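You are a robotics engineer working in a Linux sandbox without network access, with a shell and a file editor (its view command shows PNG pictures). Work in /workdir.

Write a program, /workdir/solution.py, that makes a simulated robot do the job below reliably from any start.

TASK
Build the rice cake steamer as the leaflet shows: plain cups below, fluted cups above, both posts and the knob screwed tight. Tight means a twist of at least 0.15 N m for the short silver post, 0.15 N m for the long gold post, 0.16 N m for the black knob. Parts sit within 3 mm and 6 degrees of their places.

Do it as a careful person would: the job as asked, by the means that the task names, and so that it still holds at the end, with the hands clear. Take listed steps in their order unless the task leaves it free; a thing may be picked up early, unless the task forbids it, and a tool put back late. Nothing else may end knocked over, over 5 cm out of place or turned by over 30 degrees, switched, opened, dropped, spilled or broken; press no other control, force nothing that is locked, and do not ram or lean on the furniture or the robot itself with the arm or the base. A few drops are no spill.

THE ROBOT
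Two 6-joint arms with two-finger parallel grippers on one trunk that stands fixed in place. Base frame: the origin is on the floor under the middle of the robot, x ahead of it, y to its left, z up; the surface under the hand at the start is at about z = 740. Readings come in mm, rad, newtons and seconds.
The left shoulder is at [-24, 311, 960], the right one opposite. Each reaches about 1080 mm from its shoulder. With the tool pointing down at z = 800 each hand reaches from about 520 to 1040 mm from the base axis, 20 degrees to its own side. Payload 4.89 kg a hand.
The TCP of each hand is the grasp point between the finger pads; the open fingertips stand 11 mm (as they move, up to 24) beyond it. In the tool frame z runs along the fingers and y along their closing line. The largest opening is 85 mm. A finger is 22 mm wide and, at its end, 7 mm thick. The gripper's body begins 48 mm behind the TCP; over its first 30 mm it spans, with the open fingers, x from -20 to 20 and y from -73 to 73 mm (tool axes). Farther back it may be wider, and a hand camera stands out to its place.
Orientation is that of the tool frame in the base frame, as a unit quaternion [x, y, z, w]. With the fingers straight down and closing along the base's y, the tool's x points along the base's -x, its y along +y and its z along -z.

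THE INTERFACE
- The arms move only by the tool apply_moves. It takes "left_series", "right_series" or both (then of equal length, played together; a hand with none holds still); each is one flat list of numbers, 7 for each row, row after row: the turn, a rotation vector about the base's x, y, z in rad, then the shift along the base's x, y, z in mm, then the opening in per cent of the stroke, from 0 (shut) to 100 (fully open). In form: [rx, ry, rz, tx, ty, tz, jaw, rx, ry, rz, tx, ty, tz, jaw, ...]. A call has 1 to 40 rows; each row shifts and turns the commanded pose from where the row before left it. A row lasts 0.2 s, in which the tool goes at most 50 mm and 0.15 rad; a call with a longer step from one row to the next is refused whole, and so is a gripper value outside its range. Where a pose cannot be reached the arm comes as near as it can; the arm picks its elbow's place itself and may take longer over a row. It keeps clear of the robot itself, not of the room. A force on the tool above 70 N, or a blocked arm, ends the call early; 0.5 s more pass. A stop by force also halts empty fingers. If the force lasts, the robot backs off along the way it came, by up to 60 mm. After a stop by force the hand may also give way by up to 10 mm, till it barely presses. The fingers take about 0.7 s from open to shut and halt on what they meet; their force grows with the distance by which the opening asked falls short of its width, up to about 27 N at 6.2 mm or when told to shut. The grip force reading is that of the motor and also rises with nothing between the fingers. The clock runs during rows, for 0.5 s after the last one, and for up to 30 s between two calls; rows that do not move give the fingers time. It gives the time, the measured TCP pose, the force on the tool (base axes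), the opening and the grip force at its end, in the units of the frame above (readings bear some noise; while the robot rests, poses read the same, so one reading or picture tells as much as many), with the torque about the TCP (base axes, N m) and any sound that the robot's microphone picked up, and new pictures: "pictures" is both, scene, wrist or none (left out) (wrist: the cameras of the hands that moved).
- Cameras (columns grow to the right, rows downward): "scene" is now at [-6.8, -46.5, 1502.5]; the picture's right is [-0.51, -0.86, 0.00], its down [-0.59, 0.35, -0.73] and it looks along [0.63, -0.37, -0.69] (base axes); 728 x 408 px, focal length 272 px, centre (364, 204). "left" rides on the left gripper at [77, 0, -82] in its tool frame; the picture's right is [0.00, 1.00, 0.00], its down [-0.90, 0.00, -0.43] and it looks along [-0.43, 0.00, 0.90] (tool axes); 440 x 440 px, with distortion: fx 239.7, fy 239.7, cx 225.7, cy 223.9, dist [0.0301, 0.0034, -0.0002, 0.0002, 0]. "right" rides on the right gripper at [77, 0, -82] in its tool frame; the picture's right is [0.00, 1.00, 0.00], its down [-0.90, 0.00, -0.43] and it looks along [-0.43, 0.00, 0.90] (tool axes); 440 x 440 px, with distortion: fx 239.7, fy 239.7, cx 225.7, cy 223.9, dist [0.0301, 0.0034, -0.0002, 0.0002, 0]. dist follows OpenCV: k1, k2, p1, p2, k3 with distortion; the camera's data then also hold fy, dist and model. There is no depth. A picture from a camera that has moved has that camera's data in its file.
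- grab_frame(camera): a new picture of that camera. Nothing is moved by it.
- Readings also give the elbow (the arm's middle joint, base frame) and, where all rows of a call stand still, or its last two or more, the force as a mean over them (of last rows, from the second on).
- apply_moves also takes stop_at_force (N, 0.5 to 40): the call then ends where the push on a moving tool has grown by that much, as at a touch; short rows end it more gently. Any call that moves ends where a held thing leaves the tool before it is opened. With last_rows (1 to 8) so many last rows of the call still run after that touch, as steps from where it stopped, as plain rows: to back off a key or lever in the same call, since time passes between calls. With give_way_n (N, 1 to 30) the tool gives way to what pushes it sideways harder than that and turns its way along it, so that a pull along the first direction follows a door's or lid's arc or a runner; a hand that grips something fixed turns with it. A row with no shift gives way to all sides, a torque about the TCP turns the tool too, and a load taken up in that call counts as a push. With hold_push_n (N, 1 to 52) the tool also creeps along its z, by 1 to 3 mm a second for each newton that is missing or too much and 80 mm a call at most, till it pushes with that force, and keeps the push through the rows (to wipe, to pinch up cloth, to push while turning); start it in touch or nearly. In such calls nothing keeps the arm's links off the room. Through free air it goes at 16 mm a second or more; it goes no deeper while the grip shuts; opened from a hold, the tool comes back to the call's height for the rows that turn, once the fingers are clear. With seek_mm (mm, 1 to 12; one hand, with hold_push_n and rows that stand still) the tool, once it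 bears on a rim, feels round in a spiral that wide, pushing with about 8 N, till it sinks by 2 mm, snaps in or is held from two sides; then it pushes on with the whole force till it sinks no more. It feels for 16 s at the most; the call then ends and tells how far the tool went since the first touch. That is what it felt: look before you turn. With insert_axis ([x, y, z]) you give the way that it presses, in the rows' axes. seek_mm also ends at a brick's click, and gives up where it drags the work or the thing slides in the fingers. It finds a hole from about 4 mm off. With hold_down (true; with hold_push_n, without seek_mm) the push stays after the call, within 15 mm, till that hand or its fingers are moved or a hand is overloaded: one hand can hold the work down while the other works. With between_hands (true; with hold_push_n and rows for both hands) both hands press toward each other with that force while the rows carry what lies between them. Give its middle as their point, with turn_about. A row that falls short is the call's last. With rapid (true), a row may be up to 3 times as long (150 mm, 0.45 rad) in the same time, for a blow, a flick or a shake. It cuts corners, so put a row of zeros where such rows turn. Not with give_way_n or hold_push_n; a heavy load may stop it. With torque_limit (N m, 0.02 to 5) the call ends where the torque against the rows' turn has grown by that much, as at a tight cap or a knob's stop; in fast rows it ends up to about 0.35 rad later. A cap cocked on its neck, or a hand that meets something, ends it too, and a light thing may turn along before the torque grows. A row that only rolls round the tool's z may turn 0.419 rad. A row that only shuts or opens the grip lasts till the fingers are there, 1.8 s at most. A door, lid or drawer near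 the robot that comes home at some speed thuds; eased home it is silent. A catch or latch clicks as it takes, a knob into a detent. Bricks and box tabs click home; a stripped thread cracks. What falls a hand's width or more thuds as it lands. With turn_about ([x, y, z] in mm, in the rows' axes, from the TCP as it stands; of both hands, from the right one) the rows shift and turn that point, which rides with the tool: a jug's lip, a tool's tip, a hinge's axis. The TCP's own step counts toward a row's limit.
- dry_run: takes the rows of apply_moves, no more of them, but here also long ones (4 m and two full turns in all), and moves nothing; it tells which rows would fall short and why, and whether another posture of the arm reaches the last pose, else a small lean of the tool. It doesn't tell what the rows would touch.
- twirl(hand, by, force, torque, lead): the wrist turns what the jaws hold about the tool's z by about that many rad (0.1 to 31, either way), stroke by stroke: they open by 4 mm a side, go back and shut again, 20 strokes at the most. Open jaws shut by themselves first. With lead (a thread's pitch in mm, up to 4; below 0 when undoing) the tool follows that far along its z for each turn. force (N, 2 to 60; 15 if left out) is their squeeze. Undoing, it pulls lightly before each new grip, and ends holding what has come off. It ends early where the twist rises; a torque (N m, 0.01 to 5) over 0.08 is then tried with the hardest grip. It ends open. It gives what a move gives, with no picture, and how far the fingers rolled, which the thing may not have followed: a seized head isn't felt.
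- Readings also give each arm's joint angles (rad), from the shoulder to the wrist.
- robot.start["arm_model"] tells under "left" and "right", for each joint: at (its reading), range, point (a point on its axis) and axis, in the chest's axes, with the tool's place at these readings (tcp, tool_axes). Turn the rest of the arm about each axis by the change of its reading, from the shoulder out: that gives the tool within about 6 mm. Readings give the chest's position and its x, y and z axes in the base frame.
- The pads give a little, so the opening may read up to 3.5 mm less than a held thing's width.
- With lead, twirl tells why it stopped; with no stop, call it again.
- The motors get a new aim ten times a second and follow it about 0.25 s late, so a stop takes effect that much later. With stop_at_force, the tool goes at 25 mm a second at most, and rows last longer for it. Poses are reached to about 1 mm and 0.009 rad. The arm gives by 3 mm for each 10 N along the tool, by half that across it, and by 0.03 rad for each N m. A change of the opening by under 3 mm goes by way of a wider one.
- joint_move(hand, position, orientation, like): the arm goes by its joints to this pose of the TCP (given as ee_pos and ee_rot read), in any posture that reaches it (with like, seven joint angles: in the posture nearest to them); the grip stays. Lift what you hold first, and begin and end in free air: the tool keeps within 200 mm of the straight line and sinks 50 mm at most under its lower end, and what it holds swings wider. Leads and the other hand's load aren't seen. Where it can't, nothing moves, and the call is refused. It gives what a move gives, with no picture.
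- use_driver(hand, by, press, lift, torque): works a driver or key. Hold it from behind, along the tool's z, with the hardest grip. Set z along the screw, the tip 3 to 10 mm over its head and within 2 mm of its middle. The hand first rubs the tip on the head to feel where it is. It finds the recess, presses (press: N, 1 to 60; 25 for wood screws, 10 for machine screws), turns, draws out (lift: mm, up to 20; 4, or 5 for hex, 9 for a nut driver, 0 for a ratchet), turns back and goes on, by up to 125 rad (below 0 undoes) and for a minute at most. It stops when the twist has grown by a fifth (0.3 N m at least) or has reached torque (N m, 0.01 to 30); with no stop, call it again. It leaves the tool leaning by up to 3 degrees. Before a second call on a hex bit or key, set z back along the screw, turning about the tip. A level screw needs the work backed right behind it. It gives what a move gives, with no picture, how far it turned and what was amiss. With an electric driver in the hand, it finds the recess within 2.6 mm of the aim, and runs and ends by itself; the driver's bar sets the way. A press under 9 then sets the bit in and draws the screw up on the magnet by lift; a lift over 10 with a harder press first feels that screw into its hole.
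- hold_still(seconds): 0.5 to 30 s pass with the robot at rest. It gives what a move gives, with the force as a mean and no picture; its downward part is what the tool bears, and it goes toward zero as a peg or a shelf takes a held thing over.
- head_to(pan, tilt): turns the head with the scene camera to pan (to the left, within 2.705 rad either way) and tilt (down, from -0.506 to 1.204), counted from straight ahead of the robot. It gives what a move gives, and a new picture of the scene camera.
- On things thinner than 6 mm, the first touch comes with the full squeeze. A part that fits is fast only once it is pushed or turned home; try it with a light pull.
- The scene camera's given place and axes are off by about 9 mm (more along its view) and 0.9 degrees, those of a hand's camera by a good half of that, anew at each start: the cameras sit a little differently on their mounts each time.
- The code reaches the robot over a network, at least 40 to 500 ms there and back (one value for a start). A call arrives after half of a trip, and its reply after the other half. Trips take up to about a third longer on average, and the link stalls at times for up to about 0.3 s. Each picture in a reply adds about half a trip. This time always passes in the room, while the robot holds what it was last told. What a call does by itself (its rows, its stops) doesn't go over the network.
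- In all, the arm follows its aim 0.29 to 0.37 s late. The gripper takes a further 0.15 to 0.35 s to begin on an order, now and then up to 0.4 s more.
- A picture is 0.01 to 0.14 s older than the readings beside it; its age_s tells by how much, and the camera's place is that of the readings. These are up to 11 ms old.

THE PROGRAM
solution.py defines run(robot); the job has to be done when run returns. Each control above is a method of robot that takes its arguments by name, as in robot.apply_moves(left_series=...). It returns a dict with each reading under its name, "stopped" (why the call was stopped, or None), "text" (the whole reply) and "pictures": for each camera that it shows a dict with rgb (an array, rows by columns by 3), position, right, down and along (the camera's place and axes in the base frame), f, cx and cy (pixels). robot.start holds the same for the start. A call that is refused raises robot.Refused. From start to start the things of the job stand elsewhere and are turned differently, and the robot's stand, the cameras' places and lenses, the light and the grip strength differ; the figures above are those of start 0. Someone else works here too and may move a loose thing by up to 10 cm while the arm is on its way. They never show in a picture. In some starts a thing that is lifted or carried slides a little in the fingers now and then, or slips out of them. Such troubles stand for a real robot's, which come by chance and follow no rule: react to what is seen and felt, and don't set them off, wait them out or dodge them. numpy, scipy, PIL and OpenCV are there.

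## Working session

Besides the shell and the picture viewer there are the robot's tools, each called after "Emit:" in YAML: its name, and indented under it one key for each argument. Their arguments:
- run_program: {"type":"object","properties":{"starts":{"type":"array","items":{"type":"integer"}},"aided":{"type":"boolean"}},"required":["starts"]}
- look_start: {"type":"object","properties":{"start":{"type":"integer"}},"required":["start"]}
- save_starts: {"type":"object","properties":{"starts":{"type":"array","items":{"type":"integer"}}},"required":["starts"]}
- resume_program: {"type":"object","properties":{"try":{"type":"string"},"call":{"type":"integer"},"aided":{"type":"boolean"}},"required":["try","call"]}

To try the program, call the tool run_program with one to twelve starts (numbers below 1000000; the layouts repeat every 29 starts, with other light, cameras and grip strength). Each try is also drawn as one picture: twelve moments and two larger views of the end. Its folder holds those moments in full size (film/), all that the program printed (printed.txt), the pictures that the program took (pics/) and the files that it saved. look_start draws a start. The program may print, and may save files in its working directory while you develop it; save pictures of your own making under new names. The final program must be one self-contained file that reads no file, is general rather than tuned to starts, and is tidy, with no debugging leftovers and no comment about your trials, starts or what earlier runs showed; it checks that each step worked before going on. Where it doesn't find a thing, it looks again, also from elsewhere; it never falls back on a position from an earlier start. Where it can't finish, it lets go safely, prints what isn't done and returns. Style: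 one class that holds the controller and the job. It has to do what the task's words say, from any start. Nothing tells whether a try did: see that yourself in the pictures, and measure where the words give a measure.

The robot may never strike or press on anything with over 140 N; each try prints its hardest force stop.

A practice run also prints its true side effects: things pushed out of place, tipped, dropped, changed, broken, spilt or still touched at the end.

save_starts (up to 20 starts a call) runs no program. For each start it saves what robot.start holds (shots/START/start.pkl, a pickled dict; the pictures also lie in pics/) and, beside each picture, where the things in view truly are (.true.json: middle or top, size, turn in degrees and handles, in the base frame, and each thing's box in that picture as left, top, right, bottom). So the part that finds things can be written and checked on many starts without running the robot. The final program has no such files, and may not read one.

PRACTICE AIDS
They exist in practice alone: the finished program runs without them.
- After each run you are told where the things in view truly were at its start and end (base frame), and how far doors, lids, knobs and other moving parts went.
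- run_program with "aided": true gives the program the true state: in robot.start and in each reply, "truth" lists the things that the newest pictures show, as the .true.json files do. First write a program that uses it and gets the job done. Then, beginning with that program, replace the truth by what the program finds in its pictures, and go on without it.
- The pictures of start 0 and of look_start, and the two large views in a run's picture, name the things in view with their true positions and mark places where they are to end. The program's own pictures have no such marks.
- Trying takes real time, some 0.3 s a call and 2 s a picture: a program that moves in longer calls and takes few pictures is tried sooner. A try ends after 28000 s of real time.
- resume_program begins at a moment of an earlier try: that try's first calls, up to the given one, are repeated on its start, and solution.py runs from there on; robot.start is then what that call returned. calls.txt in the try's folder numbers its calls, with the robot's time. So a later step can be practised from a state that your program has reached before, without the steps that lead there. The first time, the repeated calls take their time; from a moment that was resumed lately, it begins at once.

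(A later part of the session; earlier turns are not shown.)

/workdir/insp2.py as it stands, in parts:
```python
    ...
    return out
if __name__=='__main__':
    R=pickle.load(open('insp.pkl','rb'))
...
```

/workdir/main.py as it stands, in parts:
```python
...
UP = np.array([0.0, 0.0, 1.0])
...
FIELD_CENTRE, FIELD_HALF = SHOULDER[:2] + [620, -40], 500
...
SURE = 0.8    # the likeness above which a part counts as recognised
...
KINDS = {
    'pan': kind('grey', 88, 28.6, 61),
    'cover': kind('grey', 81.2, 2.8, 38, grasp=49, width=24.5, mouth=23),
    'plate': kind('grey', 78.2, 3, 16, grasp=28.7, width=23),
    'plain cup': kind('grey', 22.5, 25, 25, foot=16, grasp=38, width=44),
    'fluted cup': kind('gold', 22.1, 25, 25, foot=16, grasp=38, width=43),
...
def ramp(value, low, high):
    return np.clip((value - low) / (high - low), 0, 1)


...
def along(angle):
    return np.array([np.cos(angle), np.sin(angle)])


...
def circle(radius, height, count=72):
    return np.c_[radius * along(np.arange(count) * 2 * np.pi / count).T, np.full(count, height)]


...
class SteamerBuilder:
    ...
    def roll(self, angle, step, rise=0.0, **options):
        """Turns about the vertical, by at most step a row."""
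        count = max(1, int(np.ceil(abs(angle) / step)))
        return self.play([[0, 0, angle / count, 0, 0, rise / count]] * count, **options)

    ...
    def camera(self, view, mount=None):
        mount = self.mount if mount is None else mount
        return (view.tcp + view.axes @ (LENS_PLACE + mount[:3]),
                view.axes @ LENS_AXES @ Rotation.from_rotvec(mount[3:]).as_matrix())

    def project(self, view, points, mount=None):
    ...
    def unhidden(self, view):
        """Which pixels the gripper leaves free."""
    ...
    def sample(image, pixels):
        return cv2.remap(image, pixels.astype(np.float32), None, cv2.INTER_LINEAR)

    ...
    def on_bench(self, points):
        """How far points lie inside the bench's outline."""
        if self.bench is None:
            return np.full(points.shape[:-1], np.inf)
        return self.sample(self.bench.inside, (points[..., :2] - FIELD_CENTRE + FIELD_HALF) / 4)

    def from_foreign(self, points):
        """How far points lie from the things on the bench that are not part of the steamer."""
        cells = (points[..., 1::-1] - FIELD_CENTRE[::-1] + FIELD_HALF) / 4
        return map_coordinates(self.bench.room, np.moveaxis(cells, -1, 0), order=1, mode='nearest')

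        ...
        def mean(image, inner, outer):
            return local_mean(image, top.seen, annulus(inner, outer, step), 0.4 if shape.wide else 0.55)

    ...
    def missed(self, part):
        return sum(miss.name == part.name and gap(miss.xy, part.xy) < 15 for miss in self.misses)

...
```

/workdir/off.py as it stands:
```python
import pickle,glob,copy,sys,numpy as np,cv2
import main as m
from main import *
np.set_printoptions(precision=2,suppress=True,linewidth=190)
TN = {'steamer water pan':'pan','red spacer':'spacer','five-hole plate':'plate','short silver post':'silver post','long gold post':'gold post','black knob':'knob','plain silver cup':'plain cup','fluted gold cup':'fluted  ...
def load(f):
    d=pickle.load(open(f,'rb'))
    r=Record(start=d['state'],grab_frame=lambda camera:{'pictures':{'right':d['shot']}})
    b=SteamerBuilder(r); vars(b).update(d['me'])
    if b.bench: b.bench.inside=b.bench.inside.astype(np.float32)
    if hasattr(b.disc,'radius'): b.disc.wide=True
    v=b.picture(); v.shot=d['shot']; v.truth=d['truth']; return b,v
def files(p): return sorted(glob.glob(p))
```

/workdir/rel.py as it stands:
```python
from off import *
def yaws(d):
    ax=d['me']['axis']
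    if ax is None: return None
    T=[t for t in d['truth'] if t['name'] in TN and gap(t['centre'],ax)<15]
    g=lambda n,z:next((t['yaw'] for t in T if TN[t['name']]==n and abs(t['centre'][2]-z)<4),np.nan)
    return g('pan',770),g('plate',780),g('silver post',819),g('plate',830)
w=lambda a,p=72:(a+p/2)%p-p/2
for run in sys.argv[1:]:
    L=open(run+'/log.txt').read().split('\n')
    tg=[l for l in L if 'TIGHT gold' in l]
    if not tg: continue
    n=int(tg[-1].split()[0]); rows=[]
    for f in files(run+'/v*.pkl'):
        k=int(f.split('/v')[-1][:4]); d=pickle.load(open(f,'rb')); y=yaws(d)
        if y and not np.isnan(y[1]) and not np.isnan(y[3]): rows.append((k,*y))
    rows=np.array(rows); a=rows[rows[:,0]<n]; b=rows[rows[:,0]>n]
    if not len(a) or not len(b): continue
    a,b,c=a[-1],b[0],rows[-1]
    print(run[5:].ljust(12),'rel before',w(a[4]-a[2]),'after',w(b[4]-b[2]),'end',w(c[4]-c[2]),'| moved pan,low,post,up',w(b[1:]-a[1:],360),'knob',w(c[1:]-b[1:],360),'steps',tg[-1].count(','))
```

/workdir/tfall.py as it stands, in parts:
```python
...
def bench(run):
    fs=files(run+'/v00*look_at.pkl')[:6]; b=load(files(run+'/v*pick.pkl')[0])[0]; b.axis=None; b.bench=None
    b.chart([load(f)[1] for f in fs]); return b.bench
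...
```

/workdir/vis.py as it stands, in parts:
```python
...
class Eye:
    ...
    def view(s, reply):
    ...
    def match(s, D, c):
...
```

View /workdir/runs/032_start21/film.png

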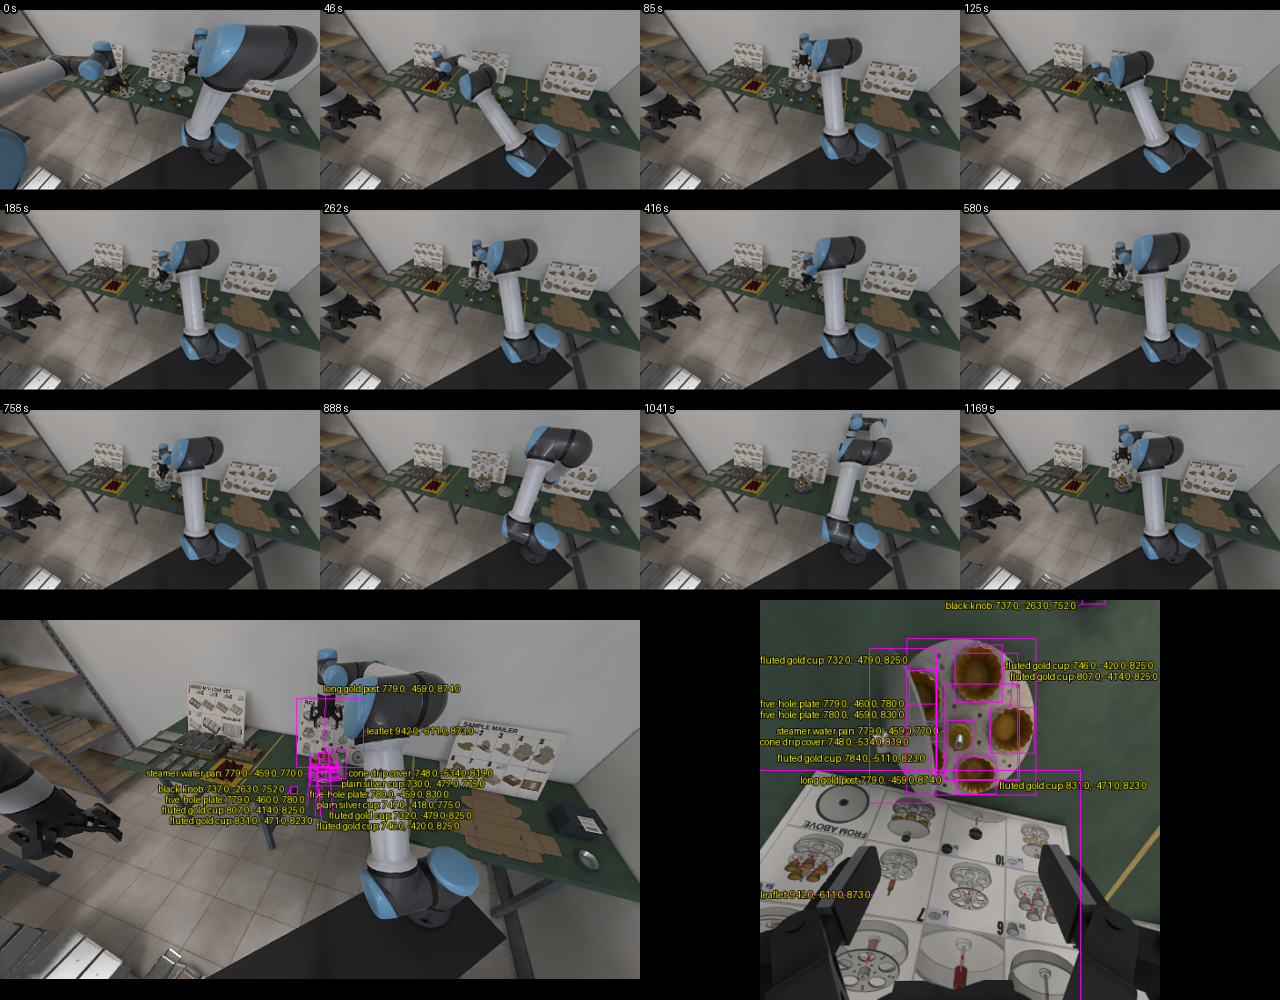

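```bash
cd /workdir && python rel.py runs/032_*; grep -h TIGHT runs/032*/log.txt | grep silver | cut -c1-200; grep -n "cover" runs/032_start21/log.txt | cut -c1-200 | tail -22; n=$(grep -n "measure cover" runs/032_start21/log.txt | head -1 | cut -d: -f1); sed -n "$n,+32p" runs/032_start21/log.txt | cut -c1-300
```

```text
032_start21  rel before 7.0 after 3.0 end 3.0 | moved pan,low,post,up [-1. -1. -3. -5.] knob [0. 0. 0. 0.] steps 12
032_start3   rel before 7.0 after 1.0 end -1.0 | moved pan,low,post,up [-2. -2. -5. -8.] knob [ -8.  -8. -10. -10.] steps 18
032_start35  rel before 7.0 after 5.0 end 1.0 | moved pan,low,post,up [-2. -2. -3. -4.] knob [-3. -3. -5. -7.] steps 10
032_start46  rel before 7.0 after 3.0 end 2.0 | moved pan,low,post,up [-3. -3. -6. -7.] knob [-4. -4. -4. -5.] steps 11
032_start48  rel before 7.0 after 3.0 end 1.0 | moved pan,low,post,up [ 0. -1. -3. -5.] knob [-2. -2. -3. -4.] steps 13
032_start51  rel before 7.0 after 1.0 end 0.0 | moved pan,low,post,up [-2. -2. -5. -8.] knob [-1. -2. -2. -3.] steps 20
101 TIGHT silver post 25.64 z -2.29 [8, 6, 8, 6, 14, 14, 15, 13, 16, 12, 20, 22, 26, 28]
110 TIGHT silver post 25.98 z -4.14 [1, 7, 8, 12, 14, 19, 20, 23, 20, 19, 14, 12, 8, 7, 11, 6, 20, 24]
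104 TIGHT silver post 25.70 z -2.59 [5, 6, 7, 18, 18, 16, 10, 15, 13, 11, 20, 21, 26, 33]
96 TIGHT silver post 25.39 z -0.55 [2, 6, 10, 13, 16, 14, 21, 23, 28]
132 TIGHT silver post 25.76 z -1.76 [8, 4, 3, 3, 10, 12, 13, 11, 15, 22, 21, 18, 15, 23, 24]
113 TIGHT silver post 26.24 z -4.67 [6, 8, 6, 12, 13, 14, 21, 15, 17, 12, 15, 11, 11, 3, 17, 12, 6, 7, 16, 24, 21, 25]
14:23 chart [('cover', 620, -634, 0.98), ('plate', 872, -108, 0.98), ('pan', 776, -460, 0.98), ('plate', 946, -330, 0.98), ('plain cup', 636, -266, 0.98), ('plain cup', 472, -454, 0.98), ('plain cup',
536:449 measure cover [ 620. -636.] err [-0.2  0.6]
540:452 measure cover [ 620.8 -636.4] err [ 0.3 -0.1]
547:459 FALLEN cover heaped 0.33 0.00 [ 814.  -488.7] true [748.0, -534.0, 819.0] 62
556:473 FALLEN cover heaped 0.61 0.00 [ 772. -454.] true [748.0, -534.0, 819.0] 62
558:475 FALLEN cover heaped 0.31 0.00 [ 817.8 -489.4] true [748.0, -534.0, 819.0] 62
565:487 FALLEN cover heaped 0.63 0.00 [ 784. -484.] true [748.0, -534.0, 819.0] 62
567:489 FALLEN cover heaped 0.37 0.00 [ 778.  -506.8] true [748.0, -534.0, 819.0] 62
574:501 FALLEN cover heaped 0.52 0.00 [ 774. -454.] true [748.0, -534.0, 819.0] 62
576:503 FALLEN cover heaped 0.32 0.00 [ 817.  -489.4] true [748.0, -534.0, 819.0] 62
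583:515 FALLEN cover heaped 0.69 0.00 [ 782. -484.] true [748.0, -534.0, 819.0] 62
585:517 FALLEN cover heaped 0.36 0.00 [ 777.4 -506.1] true [748.0, -534.0, 819.0] 62
449 measure cover [ 620. -636.] err [-0.2  0.6]
  #450 t=1011.4 move<pick rows=3  p=[622.2, -636.5, 808.5] F=[-0.7, -0.1, -0.5] Tz=-0.01 w=40.3 g=0.1 q7=-0.054 
  #451 t=1013.4 shift<pick rows=6 {'stop_at_force': 5} p=[621.9, -637.2, 789.3] F=[0.8, -0.6, -0.2] Tz=0.02 w=40.3 g=0.1 q7=-0.056 
452 fit measure 0.98 d 0.80 grow 0.07
452 measure cover [ 620.8 -636.4] err [ 0.3 -0.1]
  #453 t=1015.3 grip<pick rows=1  p=[621.8, -637.2, 789.3] F=[-0.4, 0.9, 0.5] Tz=0.07 w=25.3 g=23.2 q7=-0.056 
  #454 t=1016.7 shift<pick rows=3  p=[621.1, -637.6, 800.8] F=[0.0, -0.4, -0.8] Tz=-0.01 w=25.3 g=22.9 q7=-0.058 
  #455 t=1021.0 move<travel rows=16  p=[781.5, -460.3, 1020.9] F=[-0.6, -0.1, 0.2] Tz=0.0 w=0.0 g=16.9 q7=0.316 ['stopped in row 16 (right hand): the held thing left the tool; the commanded pose is now the measured one']
455 WITHDRAW
  #457 t=1022.5 shift<withdraw rows=2  p=[781.5, -460.4, 1020.9] F=[-0.5, 1.2, -0.3] Tz=0.04 w=0.0 g=17.2 q7=0.316 
  #458 t=1025.1 move<travel rows=9  p=[845.3, -463.4, 978.9] F=[0.2, -0.3, 0.5] Tz=0.02 w=85.4 g=0.1 q7=-0.159 
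459 FALLEN cover heaped 0.33 0.00 [ 814.  -488.7] true [748.0, -534.0, 819.0] 62
  #460 t=1028.1 move<travel rows=7  p=[818.4, -482.1, 994.5] F=[0.8, -0.3, 0.4] Tz=0.01 w=85.4 g=0.1 q7=0.271 
461 fit find_stack 0.72 d 0.35 grow 0.26 err [0.6 0.6]
  #462 t=1032.9 move<travel rows=18  p=[431.7, -732.7, 1047.9] F=[0.7, -0.5, -0.3] Tz=0.0 w=85.4 g=0.1 q7=-0.253 
  #464 t=1036.6 move<travel rows=13  p=[575.1, -419.0, 1047.9] F=[0.0, 0.1, 0.3] Tz=0.0 w=85.4 g=0.2 q7=-0.244 
  #466 t=1041.1 move<travel rows=17  p=[686.6, -859.0, 1047.7] F=[0.2, -0.1, -0.3] Tz=0.02 w=85.4 g=0.1 q7=-0.164 
  #468 t=1045.0 move<travel rows=14  p=[823.4, -527.7, 1050.8] F=[-0.8, -0.3, -0.3] Tz=-0.01 w=85.4 g=0.1 q7=-0.173 
  #470 t=1048.9 move<travel rows=14  p=[780.3, -157.2, 1046.8] F=[-1.2, -0.7, -0.4] Tz=-0.01 w=85.4 g=0.1 q7=-0.164 
  #472 t=1051.6 move<travel rows=8  p=[917.9, -270.0, 1048.9] F=[0.2, 0.8, -0.2] Tz=-0.01 w=85.4 g=0.0 q7=-0.166 
473 FALLEN cover heaped 0.61 0.00 [ 772. -454.] true [748.0, -534.0, 819.0] 62
  #474 t=1061.4 move<travel rows=9  p=[835.2, -456.7, 977.4] F=[0.6, 0.2, 0.2] Tz=0.03 w=85.4 g=0.2 q7=-0.162 
475 FALLEN cover heaped 0.31 0.00 [ 817.8 -489.4] true [748.0, -534.0, 819.0] 62
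  #476 t=1066.4 move<travel rows=16  p=[472.0, -672.5, 1048.2] F=[-0.3, -0.5, 0.6] Tz=0.0 w=85.4 g=0.0 q7=-0.452 
  #478 t=1070.1 move<travel rows=13  p=[567.7, -343.4, 1047.7] F=[-0.1, 0.1, 1.2] Tz=-0.01 w=85.4 g=0.0 q7=-0.436 
  #480 t=1074.6 move<travel rows=17  p=[742.4, -765.9, 1049.0] F=[-0.1, -0.2, 0.2] Tz=-0.02 w=85.4 g=0.1 q7=-0.38 
  #482 t=1078.5 move<travel rows=14  p=[843.6, -418.9, 1048.8] F=[1.0, 0.0, 0.2] Tz=-0.02 w=85.4 g=0.1 q7=-0.367 
  #484 t=1082.6 move<travel rows=15  p=[733.0, -60.5, 1048.4] F=[-0.4, -0.5, -0.3] Tz=0.01 w=85.4 g=0.1 q7=-0.37 
  #486 t=1085.3 move<travel rows=8  p=[899.4, -180.5, 1049.4] F=[-0.6, -0.4, 0.7] Tz=-0.01 w=85.4 g=0.1 q7=-0.424 
487 FALLEN cover heaped 0.63 0.00 [ 784. -484.] true [748.0, -534.0, 819.0] 62
  #488 t=1094.5 move<travel rows=12  p=[847.1, -489.6, 979.6] F=[-0.4, -0.3, 0.3] Tz=0.0 w=85.4 g=0.0 q7=-0.169 
489 FALLEN cover heaped 0.37 0.00 [ 778.  -506.8] true [748.0, -534.0, 819.0] 62
  #490 t=1100.5 move<travel rows=21  p=[379.3, -783.2, 1048.5] F=[0.0, 0.3, 0.6] Tz=-0.01 w=85.4 g=0.1 q7=-0.068 
```

```bash
cd /workdir && for r in runs/0*; do if [ -f $r/printed.txt ]; then echo "${r:5:3}"; fi; done | sort | uniq -c | awk '{printf "%s:%s ",$2,$1}'; echo; cat runs/028*/printed.txt runs/031*/printed.txt runs/032*/printed.txt | sort | uniq -c | sort -rn; cat exp5.py; cat drops.sh
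```

```text
004:1 005:1 006:1 007:1 008:1 009:1 010:1 011:1 012:3 013:6 014:1 015:2 016:4 017:1 018:4 019:1 020:2 021:6 022:2 023:10 024:6 025:6 026:6 027:6 028:8 029:3 030:3 031:12 032:6 
     25 The steamer is built.
      6 Setback: the fluted cup has shifted in the fingers.
      2 Setback: the silver post has shifted in the fingers.
      2 Setback: the plate slipped out of the fingers.
      2 Setback: the plain cup has shifted in the fingers.
      2 Setback: the knob does not go down on the rod.
      2 Setback: the cover slipped out of the fingers.
      1 Setback: the plate has shifted in the fingers.
      1 Setback: the plate does not go down on the rod.
      1 Setback: the plain cup slipped out of the fingers.
      1 Setback: the knob has missed its thread.
      1 Given up: no cover could be picked up. Not done: cover, knob.

class Exp(Dev):
    chance = {'plain cup': 0.35, 'fluted cup': 0.35, 'plate': 0.2, 'cover': 0.7, 'knob': 0.0, 'spacer': 0.6, 'silver post': 0.3, 'gold post': 0.3}
    zone = {'plain cup': (52, 85), 'fluted cup': (52, 85), 'plate': (100, 200), 'cover': (130, 220), 'knob': (100, 200), 'spacer': (30, 110), 'silver post': (30, 110), 'gold post': (30, 110)}
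    fresh = False; rng = None; calm = 0
    def pick(s, part):
        r = super().pick(part)
        if s.rng is None: s.rng = np.random.default_rng(int(abs(s.axis[0]) * 100) + 11)
        s.calm -= 1
        s.fresh = r and s.calm <= 0 and s.rng.random() < s.chance[part.name]; s.limit = s.rng.uniform(*s.zone[part.name]); return r
    def play(s, rows, **k):
        if not s.fresh or not s.held or len(rows) < 7: return super().play(rows, **k)
        path = s.aim + np.cumsum(np.array(rows)[:, 3:], 0); inside = np.flatnonzero(np.linalg.norm(path[:, :2] - s.axis, axis=1) < s.limit)
        if not len(inside): return super().play(rows, **k)
        n = max(0, inside[0] - KINDS[s.held.name].wide); rows = [*rows, *[STILL] * 5]
        s.fresh = False; s.calm = 3; jaw = 100 * (s.held.width + 7) / STROKE; name = s.held.name
        s.state = s.robot.apply_moves(right_series=[float(v) for i, r in enumerate(rows[:n + 5]) for v in (*r, jaw if i >= n else 0)])
        s.follow(rows[:n + 5], {}); s.robot.hold_still(seconds=1.5); s.picture()
        w = [(*map(int, t['centre']), round(t['tilt']), 'R', int(gap(t['centre'], s.axis))) for t in s.robot.truth if TN.get(t['name']) == name]
        s.note('DROPPED', name, f'row {n}/{len(rows)} at', path[n].round(), 'R', gap(path[n], s.axis), 'filled', len(s.filled), 'now', [x for x in w if x[3] > 4 or x[5] < 130])
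        return super().play([STILL])
def run(robot):
    d = Exp(robot)
    try: d.build(); d.find_stack()
    except Exception: print(traceback.format_exc()[-900:])
for d in "$@"; do echo "== $d"; grep -E '^[0-9]+ (DROPPED|STRAY|FALLEN|PLAN|TAKEOUT|ASIDE|at |measure.*NONE)' $d/log.txt | sed 's/  */ /g' | cut -c1-170 | tr '\n' '|' | sed 's/|\([0-9]* DROPPED\)/\n\1/g' | cut -c1-${W:-1500}; echo; done
```

```bash
cd /workdir && ls runs/032_start21/v04[5-9]* runs/032_start21/v05* | tr '\n' ' '; python - <<'E'
from off import *
d=pickle.load(open(files('runs/032_start21/v0459*')[0],'rb'))
print([t for t in d['truth'] if 'cover' in t['name']])
ims=[pickle.load(open(f,'rb'))['shot']['rgb'] for f in [files(f'runs/032_start21/v0{n}*')[0] for n in (459,461,465,467,469,471)]]
cv2.imwrite('k.png',np.vstack([np.hstack(ims[:3]),np.hstack(ims[3:])])[...,::-1])
E
```

```text
runs/032_start21/v0452_pick.pkl runs/032_start21/v0456_withdraw.pkl runs/032_start21/v0459_look_at.pkl runs/032_start21/v0461_find_stack.pkl runs/032_start21/v0463_look_at.pkl runs/032_start21/v0465_look_at.pkl runs/032_start21/v0467_look_at.pkl runs/032_start21/v0469_look_at.pkl runs/032_start21/v0471_look_at.pkl runs/032_start21/v0473_look_at.pkl runs/032_start21/v0475_look_at.pkl runs/032_start21/v0477_look_at.pkl runs/032_start21/v0479_look_at.pkl runs/032_start21/v0481_look_at.pkl runs/032_start21/v0483_look_at.pkl runs/032_start21/v0485_look_at.pkl runs/032_start21/v0487_look_at.pkl runs/032_start21/v0489_look_at.pkl runs/032_start21/v0491_look_at.pkl runs/032_start21/v0493_look_at.pkl runs/032_start21/v0495_look_at.pkl runs/032_start21/v0497_look_at.pkl runs/032_start21/v0499_look_at.pkl runs/032_start21/v0501_look_at.pkl runs/032_start21/v0503_look_at.pkl runs/032_start21/v0505_look_at.pkl runs/032_start21/v0507_look_at.pkl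 runs/032_start21/v0509_look_at.pkl runs/032_start21/v0511_look_at.pkl runs/032_start21/v0513_look_at.pkl runs/032_start21/v0515_look_at.pkl runs/032_start21/v0517_look_at.pkl runs/032_start21/v0518_withdraw.pkl runs/032_start21/v0522_find_stack.pkl [{'name': 'cone drip cover', 'centre': [748.0, -534.0, 819.0], 'size': [164.0, 164.0, 38.0], 'yaw': 130.0, 'tilt': 62, 'foot_top_z': [708.0, 930.0]}]
```

View /workdir/k.png

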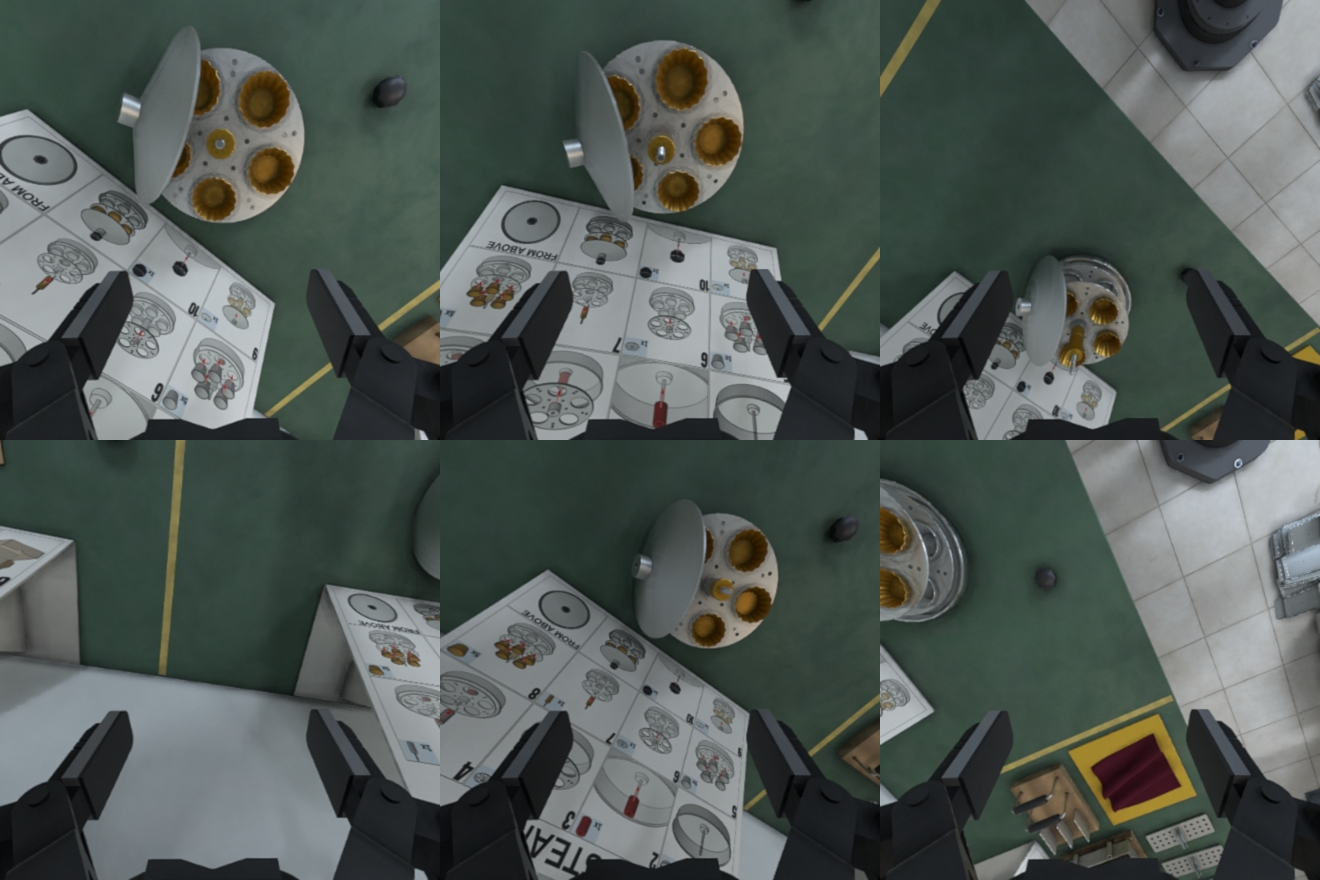

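```bash
cd /workdir && cat > tdisc.py <<'E'
from off import *
import time
def rim_points(poses, radius, count):
    axes = Rotation.from_rotvec(np.c_[poses[:, 3:], np.zeros(len(poses))]).as_matrix()
    return poses[:, None, :3] + circle(radius, 0, count) @ axes.transpose(0, 2, 1)
class B(SteamerBuilder):
    def edges(self, view):
        """The edges in a picture, but for the rims of the wide parts whose places are known."""
        light = 100 * np.log(cv2.GaussianBlur(view.rgb, (0, 0), 1.0) + 15)
        dx, dy = (cv2.Sobel(light, cv2.CV_32F, *order) for order in ((1, 0), (0, 1)))
        free = self.unhidden(view)
        edge = cv2.Canny(dx.astype(np.int16), dy.astype(np.int16), 14, 28, L2gradient=True) * (free > 0)
        rims = [(self.axis, KINDS['pan'].radius, KINDS['pan'].face)]
        rims += [(self.axis, KINDS['plate'].radius, height) for height in self.tiers]
        rims += [(p.xy, KINDS[p.name].radius, KINDS[p.name].face) for p in self.parts if KINDS[p.name].wide and p.score > SURE and not self.missed(p)]
        for xy, radius, height in rims:
            pixels = self.project(view, circle(radius, height) + np.append(xy, self.table))
            cv2.polylines(edge, [np.round(pixels).astype(np.int32)], True, 0, 5)
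        distance, nearest = distance_transform_edt(edge == 0, return_indices=True)
        across = np.angle(np.sum((dx + 1j * dy) ** 2, -1)) / 2
        return Record(view=view, free=np.pad(free[1:-1, 1:-1], 1), distance=distance, across=across[tuple(nearest)])

    def rim_support(self, maps, poses, radius, count, slack):
        points, support, seen = rim_points(poses, radius, count), 0.0, 0.0
        for edges in maps:
            pixels = self.project(edges.view, points)
            way = np.roll(pixels, 1, 1) - np.roll(pixels, -1, 1)
            at = tuple(np.clip(np.round(pixels[..., k]).astype(int), 0, edges.free.shape[1 - k] - 1) for k in (1, 0))
            astray = np.abs(np.cos(np.arctan2(way[..., 1], way[..., 0]) - edges.across[at]))
            support += (edges.free[at] * ramp(edges.distance[at], slack, 0.5) * ramp(astray, 0.4, 0.2)).mean(1)
            seen += edges.free[at].mean(1)
        return support / np.maximum(seen, 1.5)

    def guess_poses(self, edges, radius, random, count):
        rows, columns = random.choice(np.argwhere(edges.distance == 0), count).T
        lens, axes = self.camera(edges.view)
        flat = (np.c_[columns, rows] - edges.view.centre) / edges.view.focal
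        ray, across = np.c_[flat, np.ones(count)] @ axes.T, along(edges.across[rows, columns]).T
        point = lens + ray * ((self.table + 200 * random.random(count) ** 2 - lens[2]) / ray[:, 2])[:, None]
        tilt = (1.3 * random.random(count) * along(2 * np.pi * random.random(count))).T
        normal = Rotation.from_rotvec(np.c_[tilt, np.zeros(count)]).apply(UP)
        inward = np.cross(normal, np.cross(normal, np.c_[across, -np.sum(across * flat, 1)] @ axes.T))
        inward *= (radius * random.choice([-1, 1], count) / np.linalg.norm(inward, axis=1))[:, None]
        return np.c_[point + inward, tilt]

    def find_disc(self, views, name, seed=0, N=60000):
        shape, random = KINDS[name], np.random.default_rng(seed)
        maps = [self.edges(view) for view in views]
        poses = np.vstack([self.guess_poses(edges, shape.radius, random, N) for edges in maps])
        for keep, slack in ((2000, 7), (600, 6), (300, 5), (200, 4), (100, 3), (50, 2.5), (50, 2), (20, 2), (1, 2)):
            low = poses[:, 2] - shape.radius * np.sin(np.hypot(*poses[:, 3:].T)) - self.table
            poses = poses[(low > -4) & (self.from_foreign(poses) > 15) & (self.on_bench(poses[None])[0] > 0 if len(poses) < 32000 else True)]
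            score = self.rim_support(maps, poses, shape.radius, 24, slack)
            best = poses[np.argsort(-score)[:keep]]
            copies = np.repeat(best, 12000 // keep, 0)
            poses = np.vstack([best, copies + random.normal(size=copies.shape) * [1, 1, 2, 0.015, 0.015] * (slack - 1.5) * random.random((len(copies), 1))])
        return best[0], score.max()
from scipy.ndimage import distance_transform_edt
def get(fs):
    b,v=load(fs[0]); views=[]
    for f in fs:
        b2,v=load(f); views.append(v)
    b2.__class__=B; b2.bench.room=b2.bench.room.astype(np.float32); return b2,views
def report(fs,name,**k):
    b,views=get(fs); t=time.time(); p,s=b.find_disc(views,name,**k)
    n=Rotation.from_rotvec([*p[3:],0]).apply(UP); sh=KINDS[name]; c=p[:3]+n*(sh.top/2-sh.face)
    T=[t for v in views for t in v.truth if TN.get(t['name'])==name]; tt=min(T,key=lambda t:np.linalg.norm(c-t['centre']),default=None)
    print(fs[0][5:],len(fs),name,'score',round(s,2),'c',c.round(),'tilt',round(np.degrees(np.hypot(*p[3:]))),'true',tt and (tt['centre'],tt['tilt']),f'{time.time()-t:.1f}s')
    return b,views,p
if __name__=='__main__':
    g=lambda *ns:[files(f'runs/032_start21/v0{n}*')[0] for n in ns]
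    for fs in (g(459,469,465),g(463,465,467,469,471,473),g(477,479,481,483,485,487),g(459,461,483)):
        for seed in range(3): b,views,p=report(fs,'cover',seed=seed)
    ims=[]
    for v in views:
        im=v.rgb.astype(np.uint8).copy(); im[b.edges(v).distance==0]=(255,255,0)
        for q in b.project(v,rim_points(p[None],81.2,48)[0]): cv2.circle(im,tuple(np.round(q).astype(int)),1,(255,0,0),-1)
        ims.append(im)
    cv2.imwrite('k.png',np.hstack(ims)[...,::-1])
E
python tdisc.py
```

```text
032_start21/v0459_look_at.pkl 3 cover score 0.64 c [ 815. -578.  868.] tilt 75 true ([748.0, -534.0, 819.0], 62) 4.3s
032_start21/v0459_look_at.pkl 3 cover score 0.72 c [ 816. -538.  976.] tilt 76 true ([748.0, -534.0, 819.0], 62) 4.4s
032_start21/v0459_look_at.pkl 3 cover score 0.61 c [ 798. -610.  827.] tilt 76 true ([748.0, -534.0, 819.0], 62) 4.4s
032_start21/v0463_look_at.pkl 6 cover score 0.85 c [1066. -255.  818.] tilt 59 true ([748.0, -534.0, 819.0], 62) 13.5s
032_start21/v0463_look_at.pkl 6 cover score 0.85 c [894. -86. 830.] tilt 62 true ([748.0, -534.0, 819.0], 62) 14.9s
032_start21/v0463_look_at.pkl 6 cover score 0.85 c [1081. -251.  816.] tilt 58 true ([748.0, -534.0, 819.0], 62) 14.5s
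032_start21/v0477_look_at.pkl 6 cover score 0.79 c [ 934. -150.  888.] tilt 62 true ([748.0, -534.0, 819.0], 62) 13.7s
032_start21/v0477_look_at.pkl 6 cover score 0.79 c [ 953. -160.  858.] tilt 63 true ([748.0, -534.0, 819.0], 62) 14.5s
032_start21/v0477_look_at.pkl 6 cover score 0.75 c [1068. -232.  821.] tilt 62 true ([748.0, -534.0, 819.0], 62) 14.4s
032_start21/v0459_look_at.pkl 3 cover score 0.88 c [1122. -333.  815.] tilt 49 true ([748.0, -534.0, 819.0], 62) 4.1s
032_start21/v0459_look_at.pkl 3 cover score 0.82 c [1088. -300.  816.] tilt 48 true ([748.0, -534.0, 819.0], 62) 4.0s
032_start21/v0459_look_at.pkl 3 cover score 0.88 c [1113. -319.  811.] tilt 48 true ([748.0, -534.0, 819.0], 62) 3.9s
```

View /workdir/k.png

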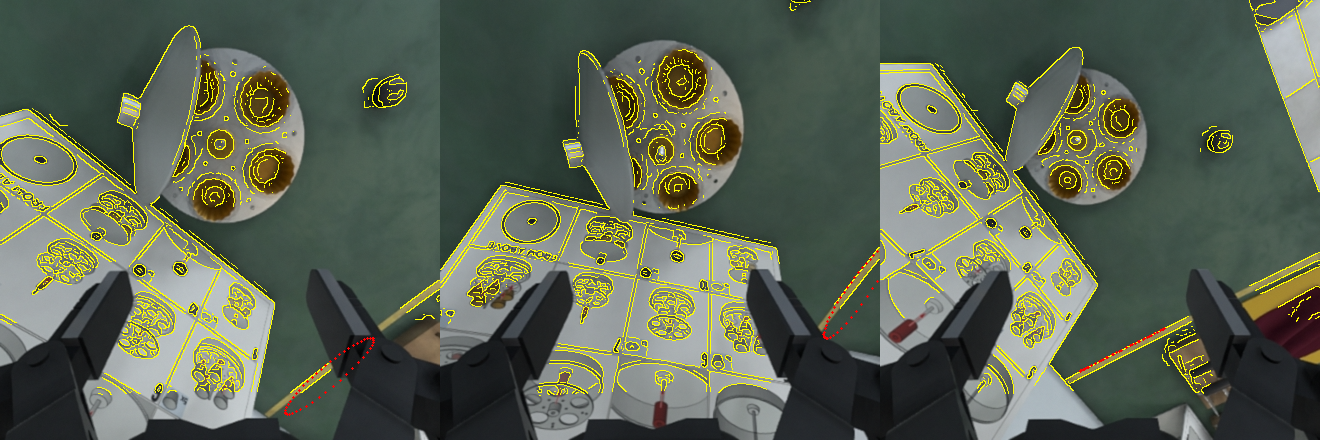

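```bash
cd /workdir && python - <<'E'
s=open('tdisc.py').read()
a=s.index("class B("); b=s.index("from scipy.ndimage")
s=s[:a]+'''class B(SteamerBuilder):
    def edges(self, view):
        """The lone edges in a picture, but for the rims of the wide parts whose places are known."""
        light = 100 * np.log(cv2.GaussianBlur(view.rgb, (0, 0), 1.0) + 15)
        dx, dy = (cv2.Sobel(light, cv2.CV_32F, *order) for order in ((1, 0), (0, 1)))
        free = np.pad(self.unhidden(view)[1:-1, 1:-1], 1)
        edge = cv2.Canny(dx.astype(np.int16), dy.astype(np.int16), 14, 28, L2gradient=True) * free
        edge *= cv2.blur(edge, (15, 15)) < DENS
        rims = [(self.axis, KINDS['pan'].radius, KINDS['pan'].face)]
        rims += [(self.axis, KINDS['plate'].radius, height) for height in self.tiers]
        rims += [(p.xy, KINDS[p.name].radius, KINDS[p.name].face) for p in self.parts if KINDS[p.name].wide and p.score > SURE and not self.missed(p)]
        for xy, radius, height in rims:
            pixels = self.project(view, circle(radius, height) + np.append(xy, self.table))
            cv2.polylines(edge, [np.round(pixels).astype(np.int32)], True, 0, 4)
        distance, nearest = distance_transform_edt(edge == 0, return_indices=True)
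        across = np.angle(np.sum((dx + 1j * dy) ** 2, -1)) / 2
        return Record(view=view, free=free, distance=distance, across=across[tuple(nearest)])

    def rim_support(self, maps, poses, radius, count, slack):
        points, support, seen = rim_points(poses, radius, count), 0.0, 0.0
        normal = Rotation.from_rotvec(np.c_[poses[:, 3:], np.zeros(len(poses))]).apply(UP)
        for edges in maps:
            sight = self.camera(edges.view)[0] - poses[:, :3]
            facing = ramp(np.sum(sight * normal, 1) / np.linalg.norm(sight, axis=1), 0.1, 0.5)
            pixels = self.project(edges.view, points)
            way = np.roll(pixels, 1, 1) - np.roll(pixels, -1, 1)
            at = tuple(np.clip(np.round(pixels[..., k]).astype(int), 0, edges.free.shape[1 - k] - 1) for k in (1, 0))
            astray = np.abs(np.cos(np.arctan2(way[..., 1], way[..., 0]) - edges.across[at]))
            grey = self.sample(edges.view.colours['grey'], 0.3 * pixels + 0.7 * pixels.mean(1, keepdims=True)).mean(1)
            support += facing * grey * (edges.free[at] * ramp(edges.distance[at], slack, 0.5) * ramp(astray, 0.4, 0.2)).mean(1)
            seen += facing * edges.free[at].mean(1)
        return support / (seen + 0.5)

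    def guess_poses(self, edges, radius, random, count):
        rows, columns = random.choice(np.argwhere(edges.distance == 0), count).T
        lens, axes = self.camera(edges.view)
        flat = (np.c_[columns, rows] - edges.view.centre) / edges.view.focal
        ray, across = np.c_[flat, np.ones(count)] @ axes.T, along(edges.across[rows, columns]).T
        point = lens + ray * ((self.table + 200 * random.random(count) ** 2 - lens[2]) / ray[:, 2])[:, None]
        tilt = (1.3 * random.random(count) * along(2 * np.pi * random.random(count))).T
        normal = Rotation.from_rotvec(np.c_[tilt, np.zeros(count)]).apply(UP)
        inward = np.cross(normal, np.cross(normal, np.c_[across, -np.sum(across * flat, 1)] @ axes.T))
        inward *= (radius * random.choice([-1, 1], count) / np.linalg.norm(inward, axis=1))[:, None]
        return np.c_[point + inward, tilt]

    def find_disc(self, views, name, seed=0, N=200000):
        shape, random = KINDS[name], np.random.default_rng(seed)
        maps = [self.edges(view) for view in views]
        poses = np.vstack([self.guess_poses(edges, shape.radius, random, N) for edges in maps])
        for keep, slack in ((2000, 7), (600, 6), (300, 5), (200, 4), (100, 3), (50, 2.5), (50, 2), (20, 2), (1, 2)):
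            low = poses[:, 2] - shape.radius * np.sin(np.hypot(*poses[:, 3:].T)) - self.table
            borne = (low < 30) | (np.linalg.norm(poses[:, :2] - self.axis, axis=1) < 90) & (low < self.rod_top)
            poses = poses[(low > -4) & borne & (self.from_foreign(poses) > 15) & (np.abs(poses[:, :2] - FIELD_CENTRE).max(1) < FIELD_HALF)][:N*9]
            score = np.concatenate([self.rim_support(maps, batch, shape.radius, 24, slack) for batch in np.array_split(poses, len(poses) // 8000 + 1)])
            best = poses[np.argsort(-score)[:keep]]
            copies = np.repeat(best, 8000 // keep, 0)
            poses = np.vstack([best, copies + random.normal(size=copies.shape) * [1, 1, 2, 0.015, 0.015] * (slack - 1.5) * random.random((len(copies), 1))])
        return best[0], score.max()
DENS=45
'''+s[b:]
s=s.replace("range(3): b,views","range(2): b,views")
open('tdisc.py','w').write(s)
E
python tdisc.py
```

```text
032_start21/v0459_look_at.pkl 3 cover score 0.36 c [ 748. -533.  820.] tilt 59 true ([748.0, -534.0, 819.0], 62) 5.8s
032_start21/v0459_look_at.pkl 3 cover score 0.37 c [ 748. -533.  820.] tilt 59 true ([748.0, -534.0, 819.0], 62) 5.9s
032_start21/v0463_look_at.pkl 6 cover score 0.28 c [ 748. -533.  820.] tilt 59 true ([748.0, -534.0, 819.0], 62) 14.0s
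032_start21/v0463_look_at.pkl 6 cover score 0.28 c [ 749. -534.  823.] tilt 59 true ([748.0, -534.0, 819.0], 62) 14.2s
032_start21/v0477_look_at.pkl 6 cover score 0.38 c [ 742. -539.  818.] tilt 69 true ([748.0, -534.0, 819.0], 62) 14.3s
032_start21/v0477_look_at.pkl 6 cover score 0.39 c [ 742. -539.  819.] tilt 69 true ([748.0, -534.0, 819.0], 62) 13.9s
032_start21/v0459_look_at.pkl 3 cover score 0.32 c [1129. -921.  756.] tilt 2 true ([748.0, -534.0, 819.0], 62) 5.6s
032_start21/v0459_look_at.pkl 3 cover score 0.36 c [ 750. -532.  825.] tilt 60 true ([748.0, -534.0, 819.0], 62) 5.3s
```

View /workdir/k.png

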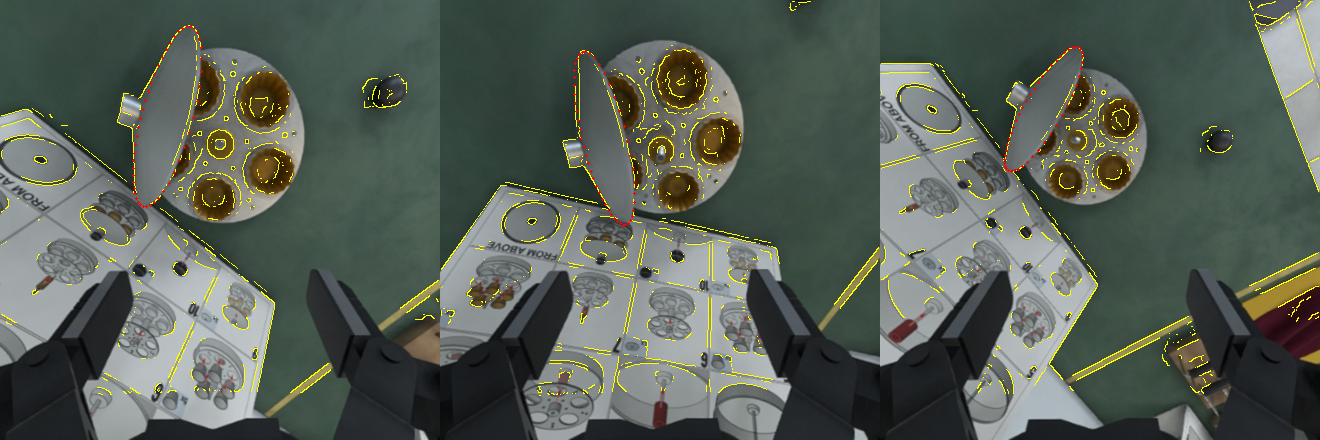

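```bash
cd /workdir && grep -l "pan has been moved" runs/*/printed.txt | tr '\n' ' '; echo; python - <<'E'
import glob,re,numpy as np
seat={'spacer':(8,30),'cover':(120,49)}
out={}
for f in glob.glob('runs/0[23][128]*/log.txt'):
    L=open(f).read().split('\n')
    for i,l in enumerate(L):
        m=re.match(r'\d+ lower (.*) (-?[\d.]+)$',l)
        if m and 'cup' not in m[1] and float(m[2])<3: out.setdefault(m[1],[]).append(float(m[2]))
        if 'seek_mm' in l and 'sank' in l:
            z=float(re.search(r'p=\[.*?, .*?, (.*?)\]',l)[1])
            name=[re.match(r'\d+ lower (.*) (-?[\d.]+)$',k) for k in L[max(0,i-5):i] if ' lower ' in k]
            if name and name[-1]: out.setdefault('seek '+name[-1][1],[]).append(round(z-740,1))
for k,v in out.items(): print(k,len(v),np.sort(v)[:6],np.sort(v)[-6:])
E
```

```text
runs/027_start4/printed.txt 
spacer 26 [-0.3 -0.3 -0.3 -0.2 -0.2 -0.2] [0.09 0.1  0.1  0.1  0.2  0.3 ]
plate 48 [-0.4  -0.39 -0.3  -0.2  -0.2  -0.2 ] [0.2 0.2 0.3 0.4 0.6 2.9]
silver post 24 [-0.5  -0.49 -0.3  -0.3  -0.3  -0.2 ] [-0.  -0.   0.   0.   0.   0.1]
seek spacer 6 [37.9 37.9 38.  38.  38.3 38.5] [37.9 37.9 38.  38.  38.3 38.5]
seek plate 14 [59.3 59.9 60.2 60.2 60.3 60.6] [ 61.1  61.3  75.  111.3 111.4 111.8]
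seek cover 5 [167.9 169.1 169.5 169.6 170.7] [167.9 169.1 169.5 169.6 170.7]
seek gold post 8 [140.8 140.9 141.4 141.7 142.  142. ] [141.4 141.7 142.  142.  142.1 142.7]
knob 11 [-0.6  -0.41 -0.4  -0.4  -0.3  -0.29] [-0.29 -0.2  -0.1  -0.09  0.2   2.2 ]
cover 26 [-0.5  -0.4  -0.4  -0.3  -0.21 -0.2 ] [0.09 0.1  0.1  0.2  0.21 0.4 ]
gold post 13 [-0.3  -0.3  -0.2  -0.2  -0.19 -0.19] [-0.1 -0.1 -0.1 -0.1 -0.1  0. ]
seek knob 6 [188.5 192.9 193.1 193.4 193.9 199.4] [188.5 192.9 193.1 193.4 193.9 199.4]
seek silver post 3 [83.2 84.2 85. ] [83.2 84.2 85. ]
```

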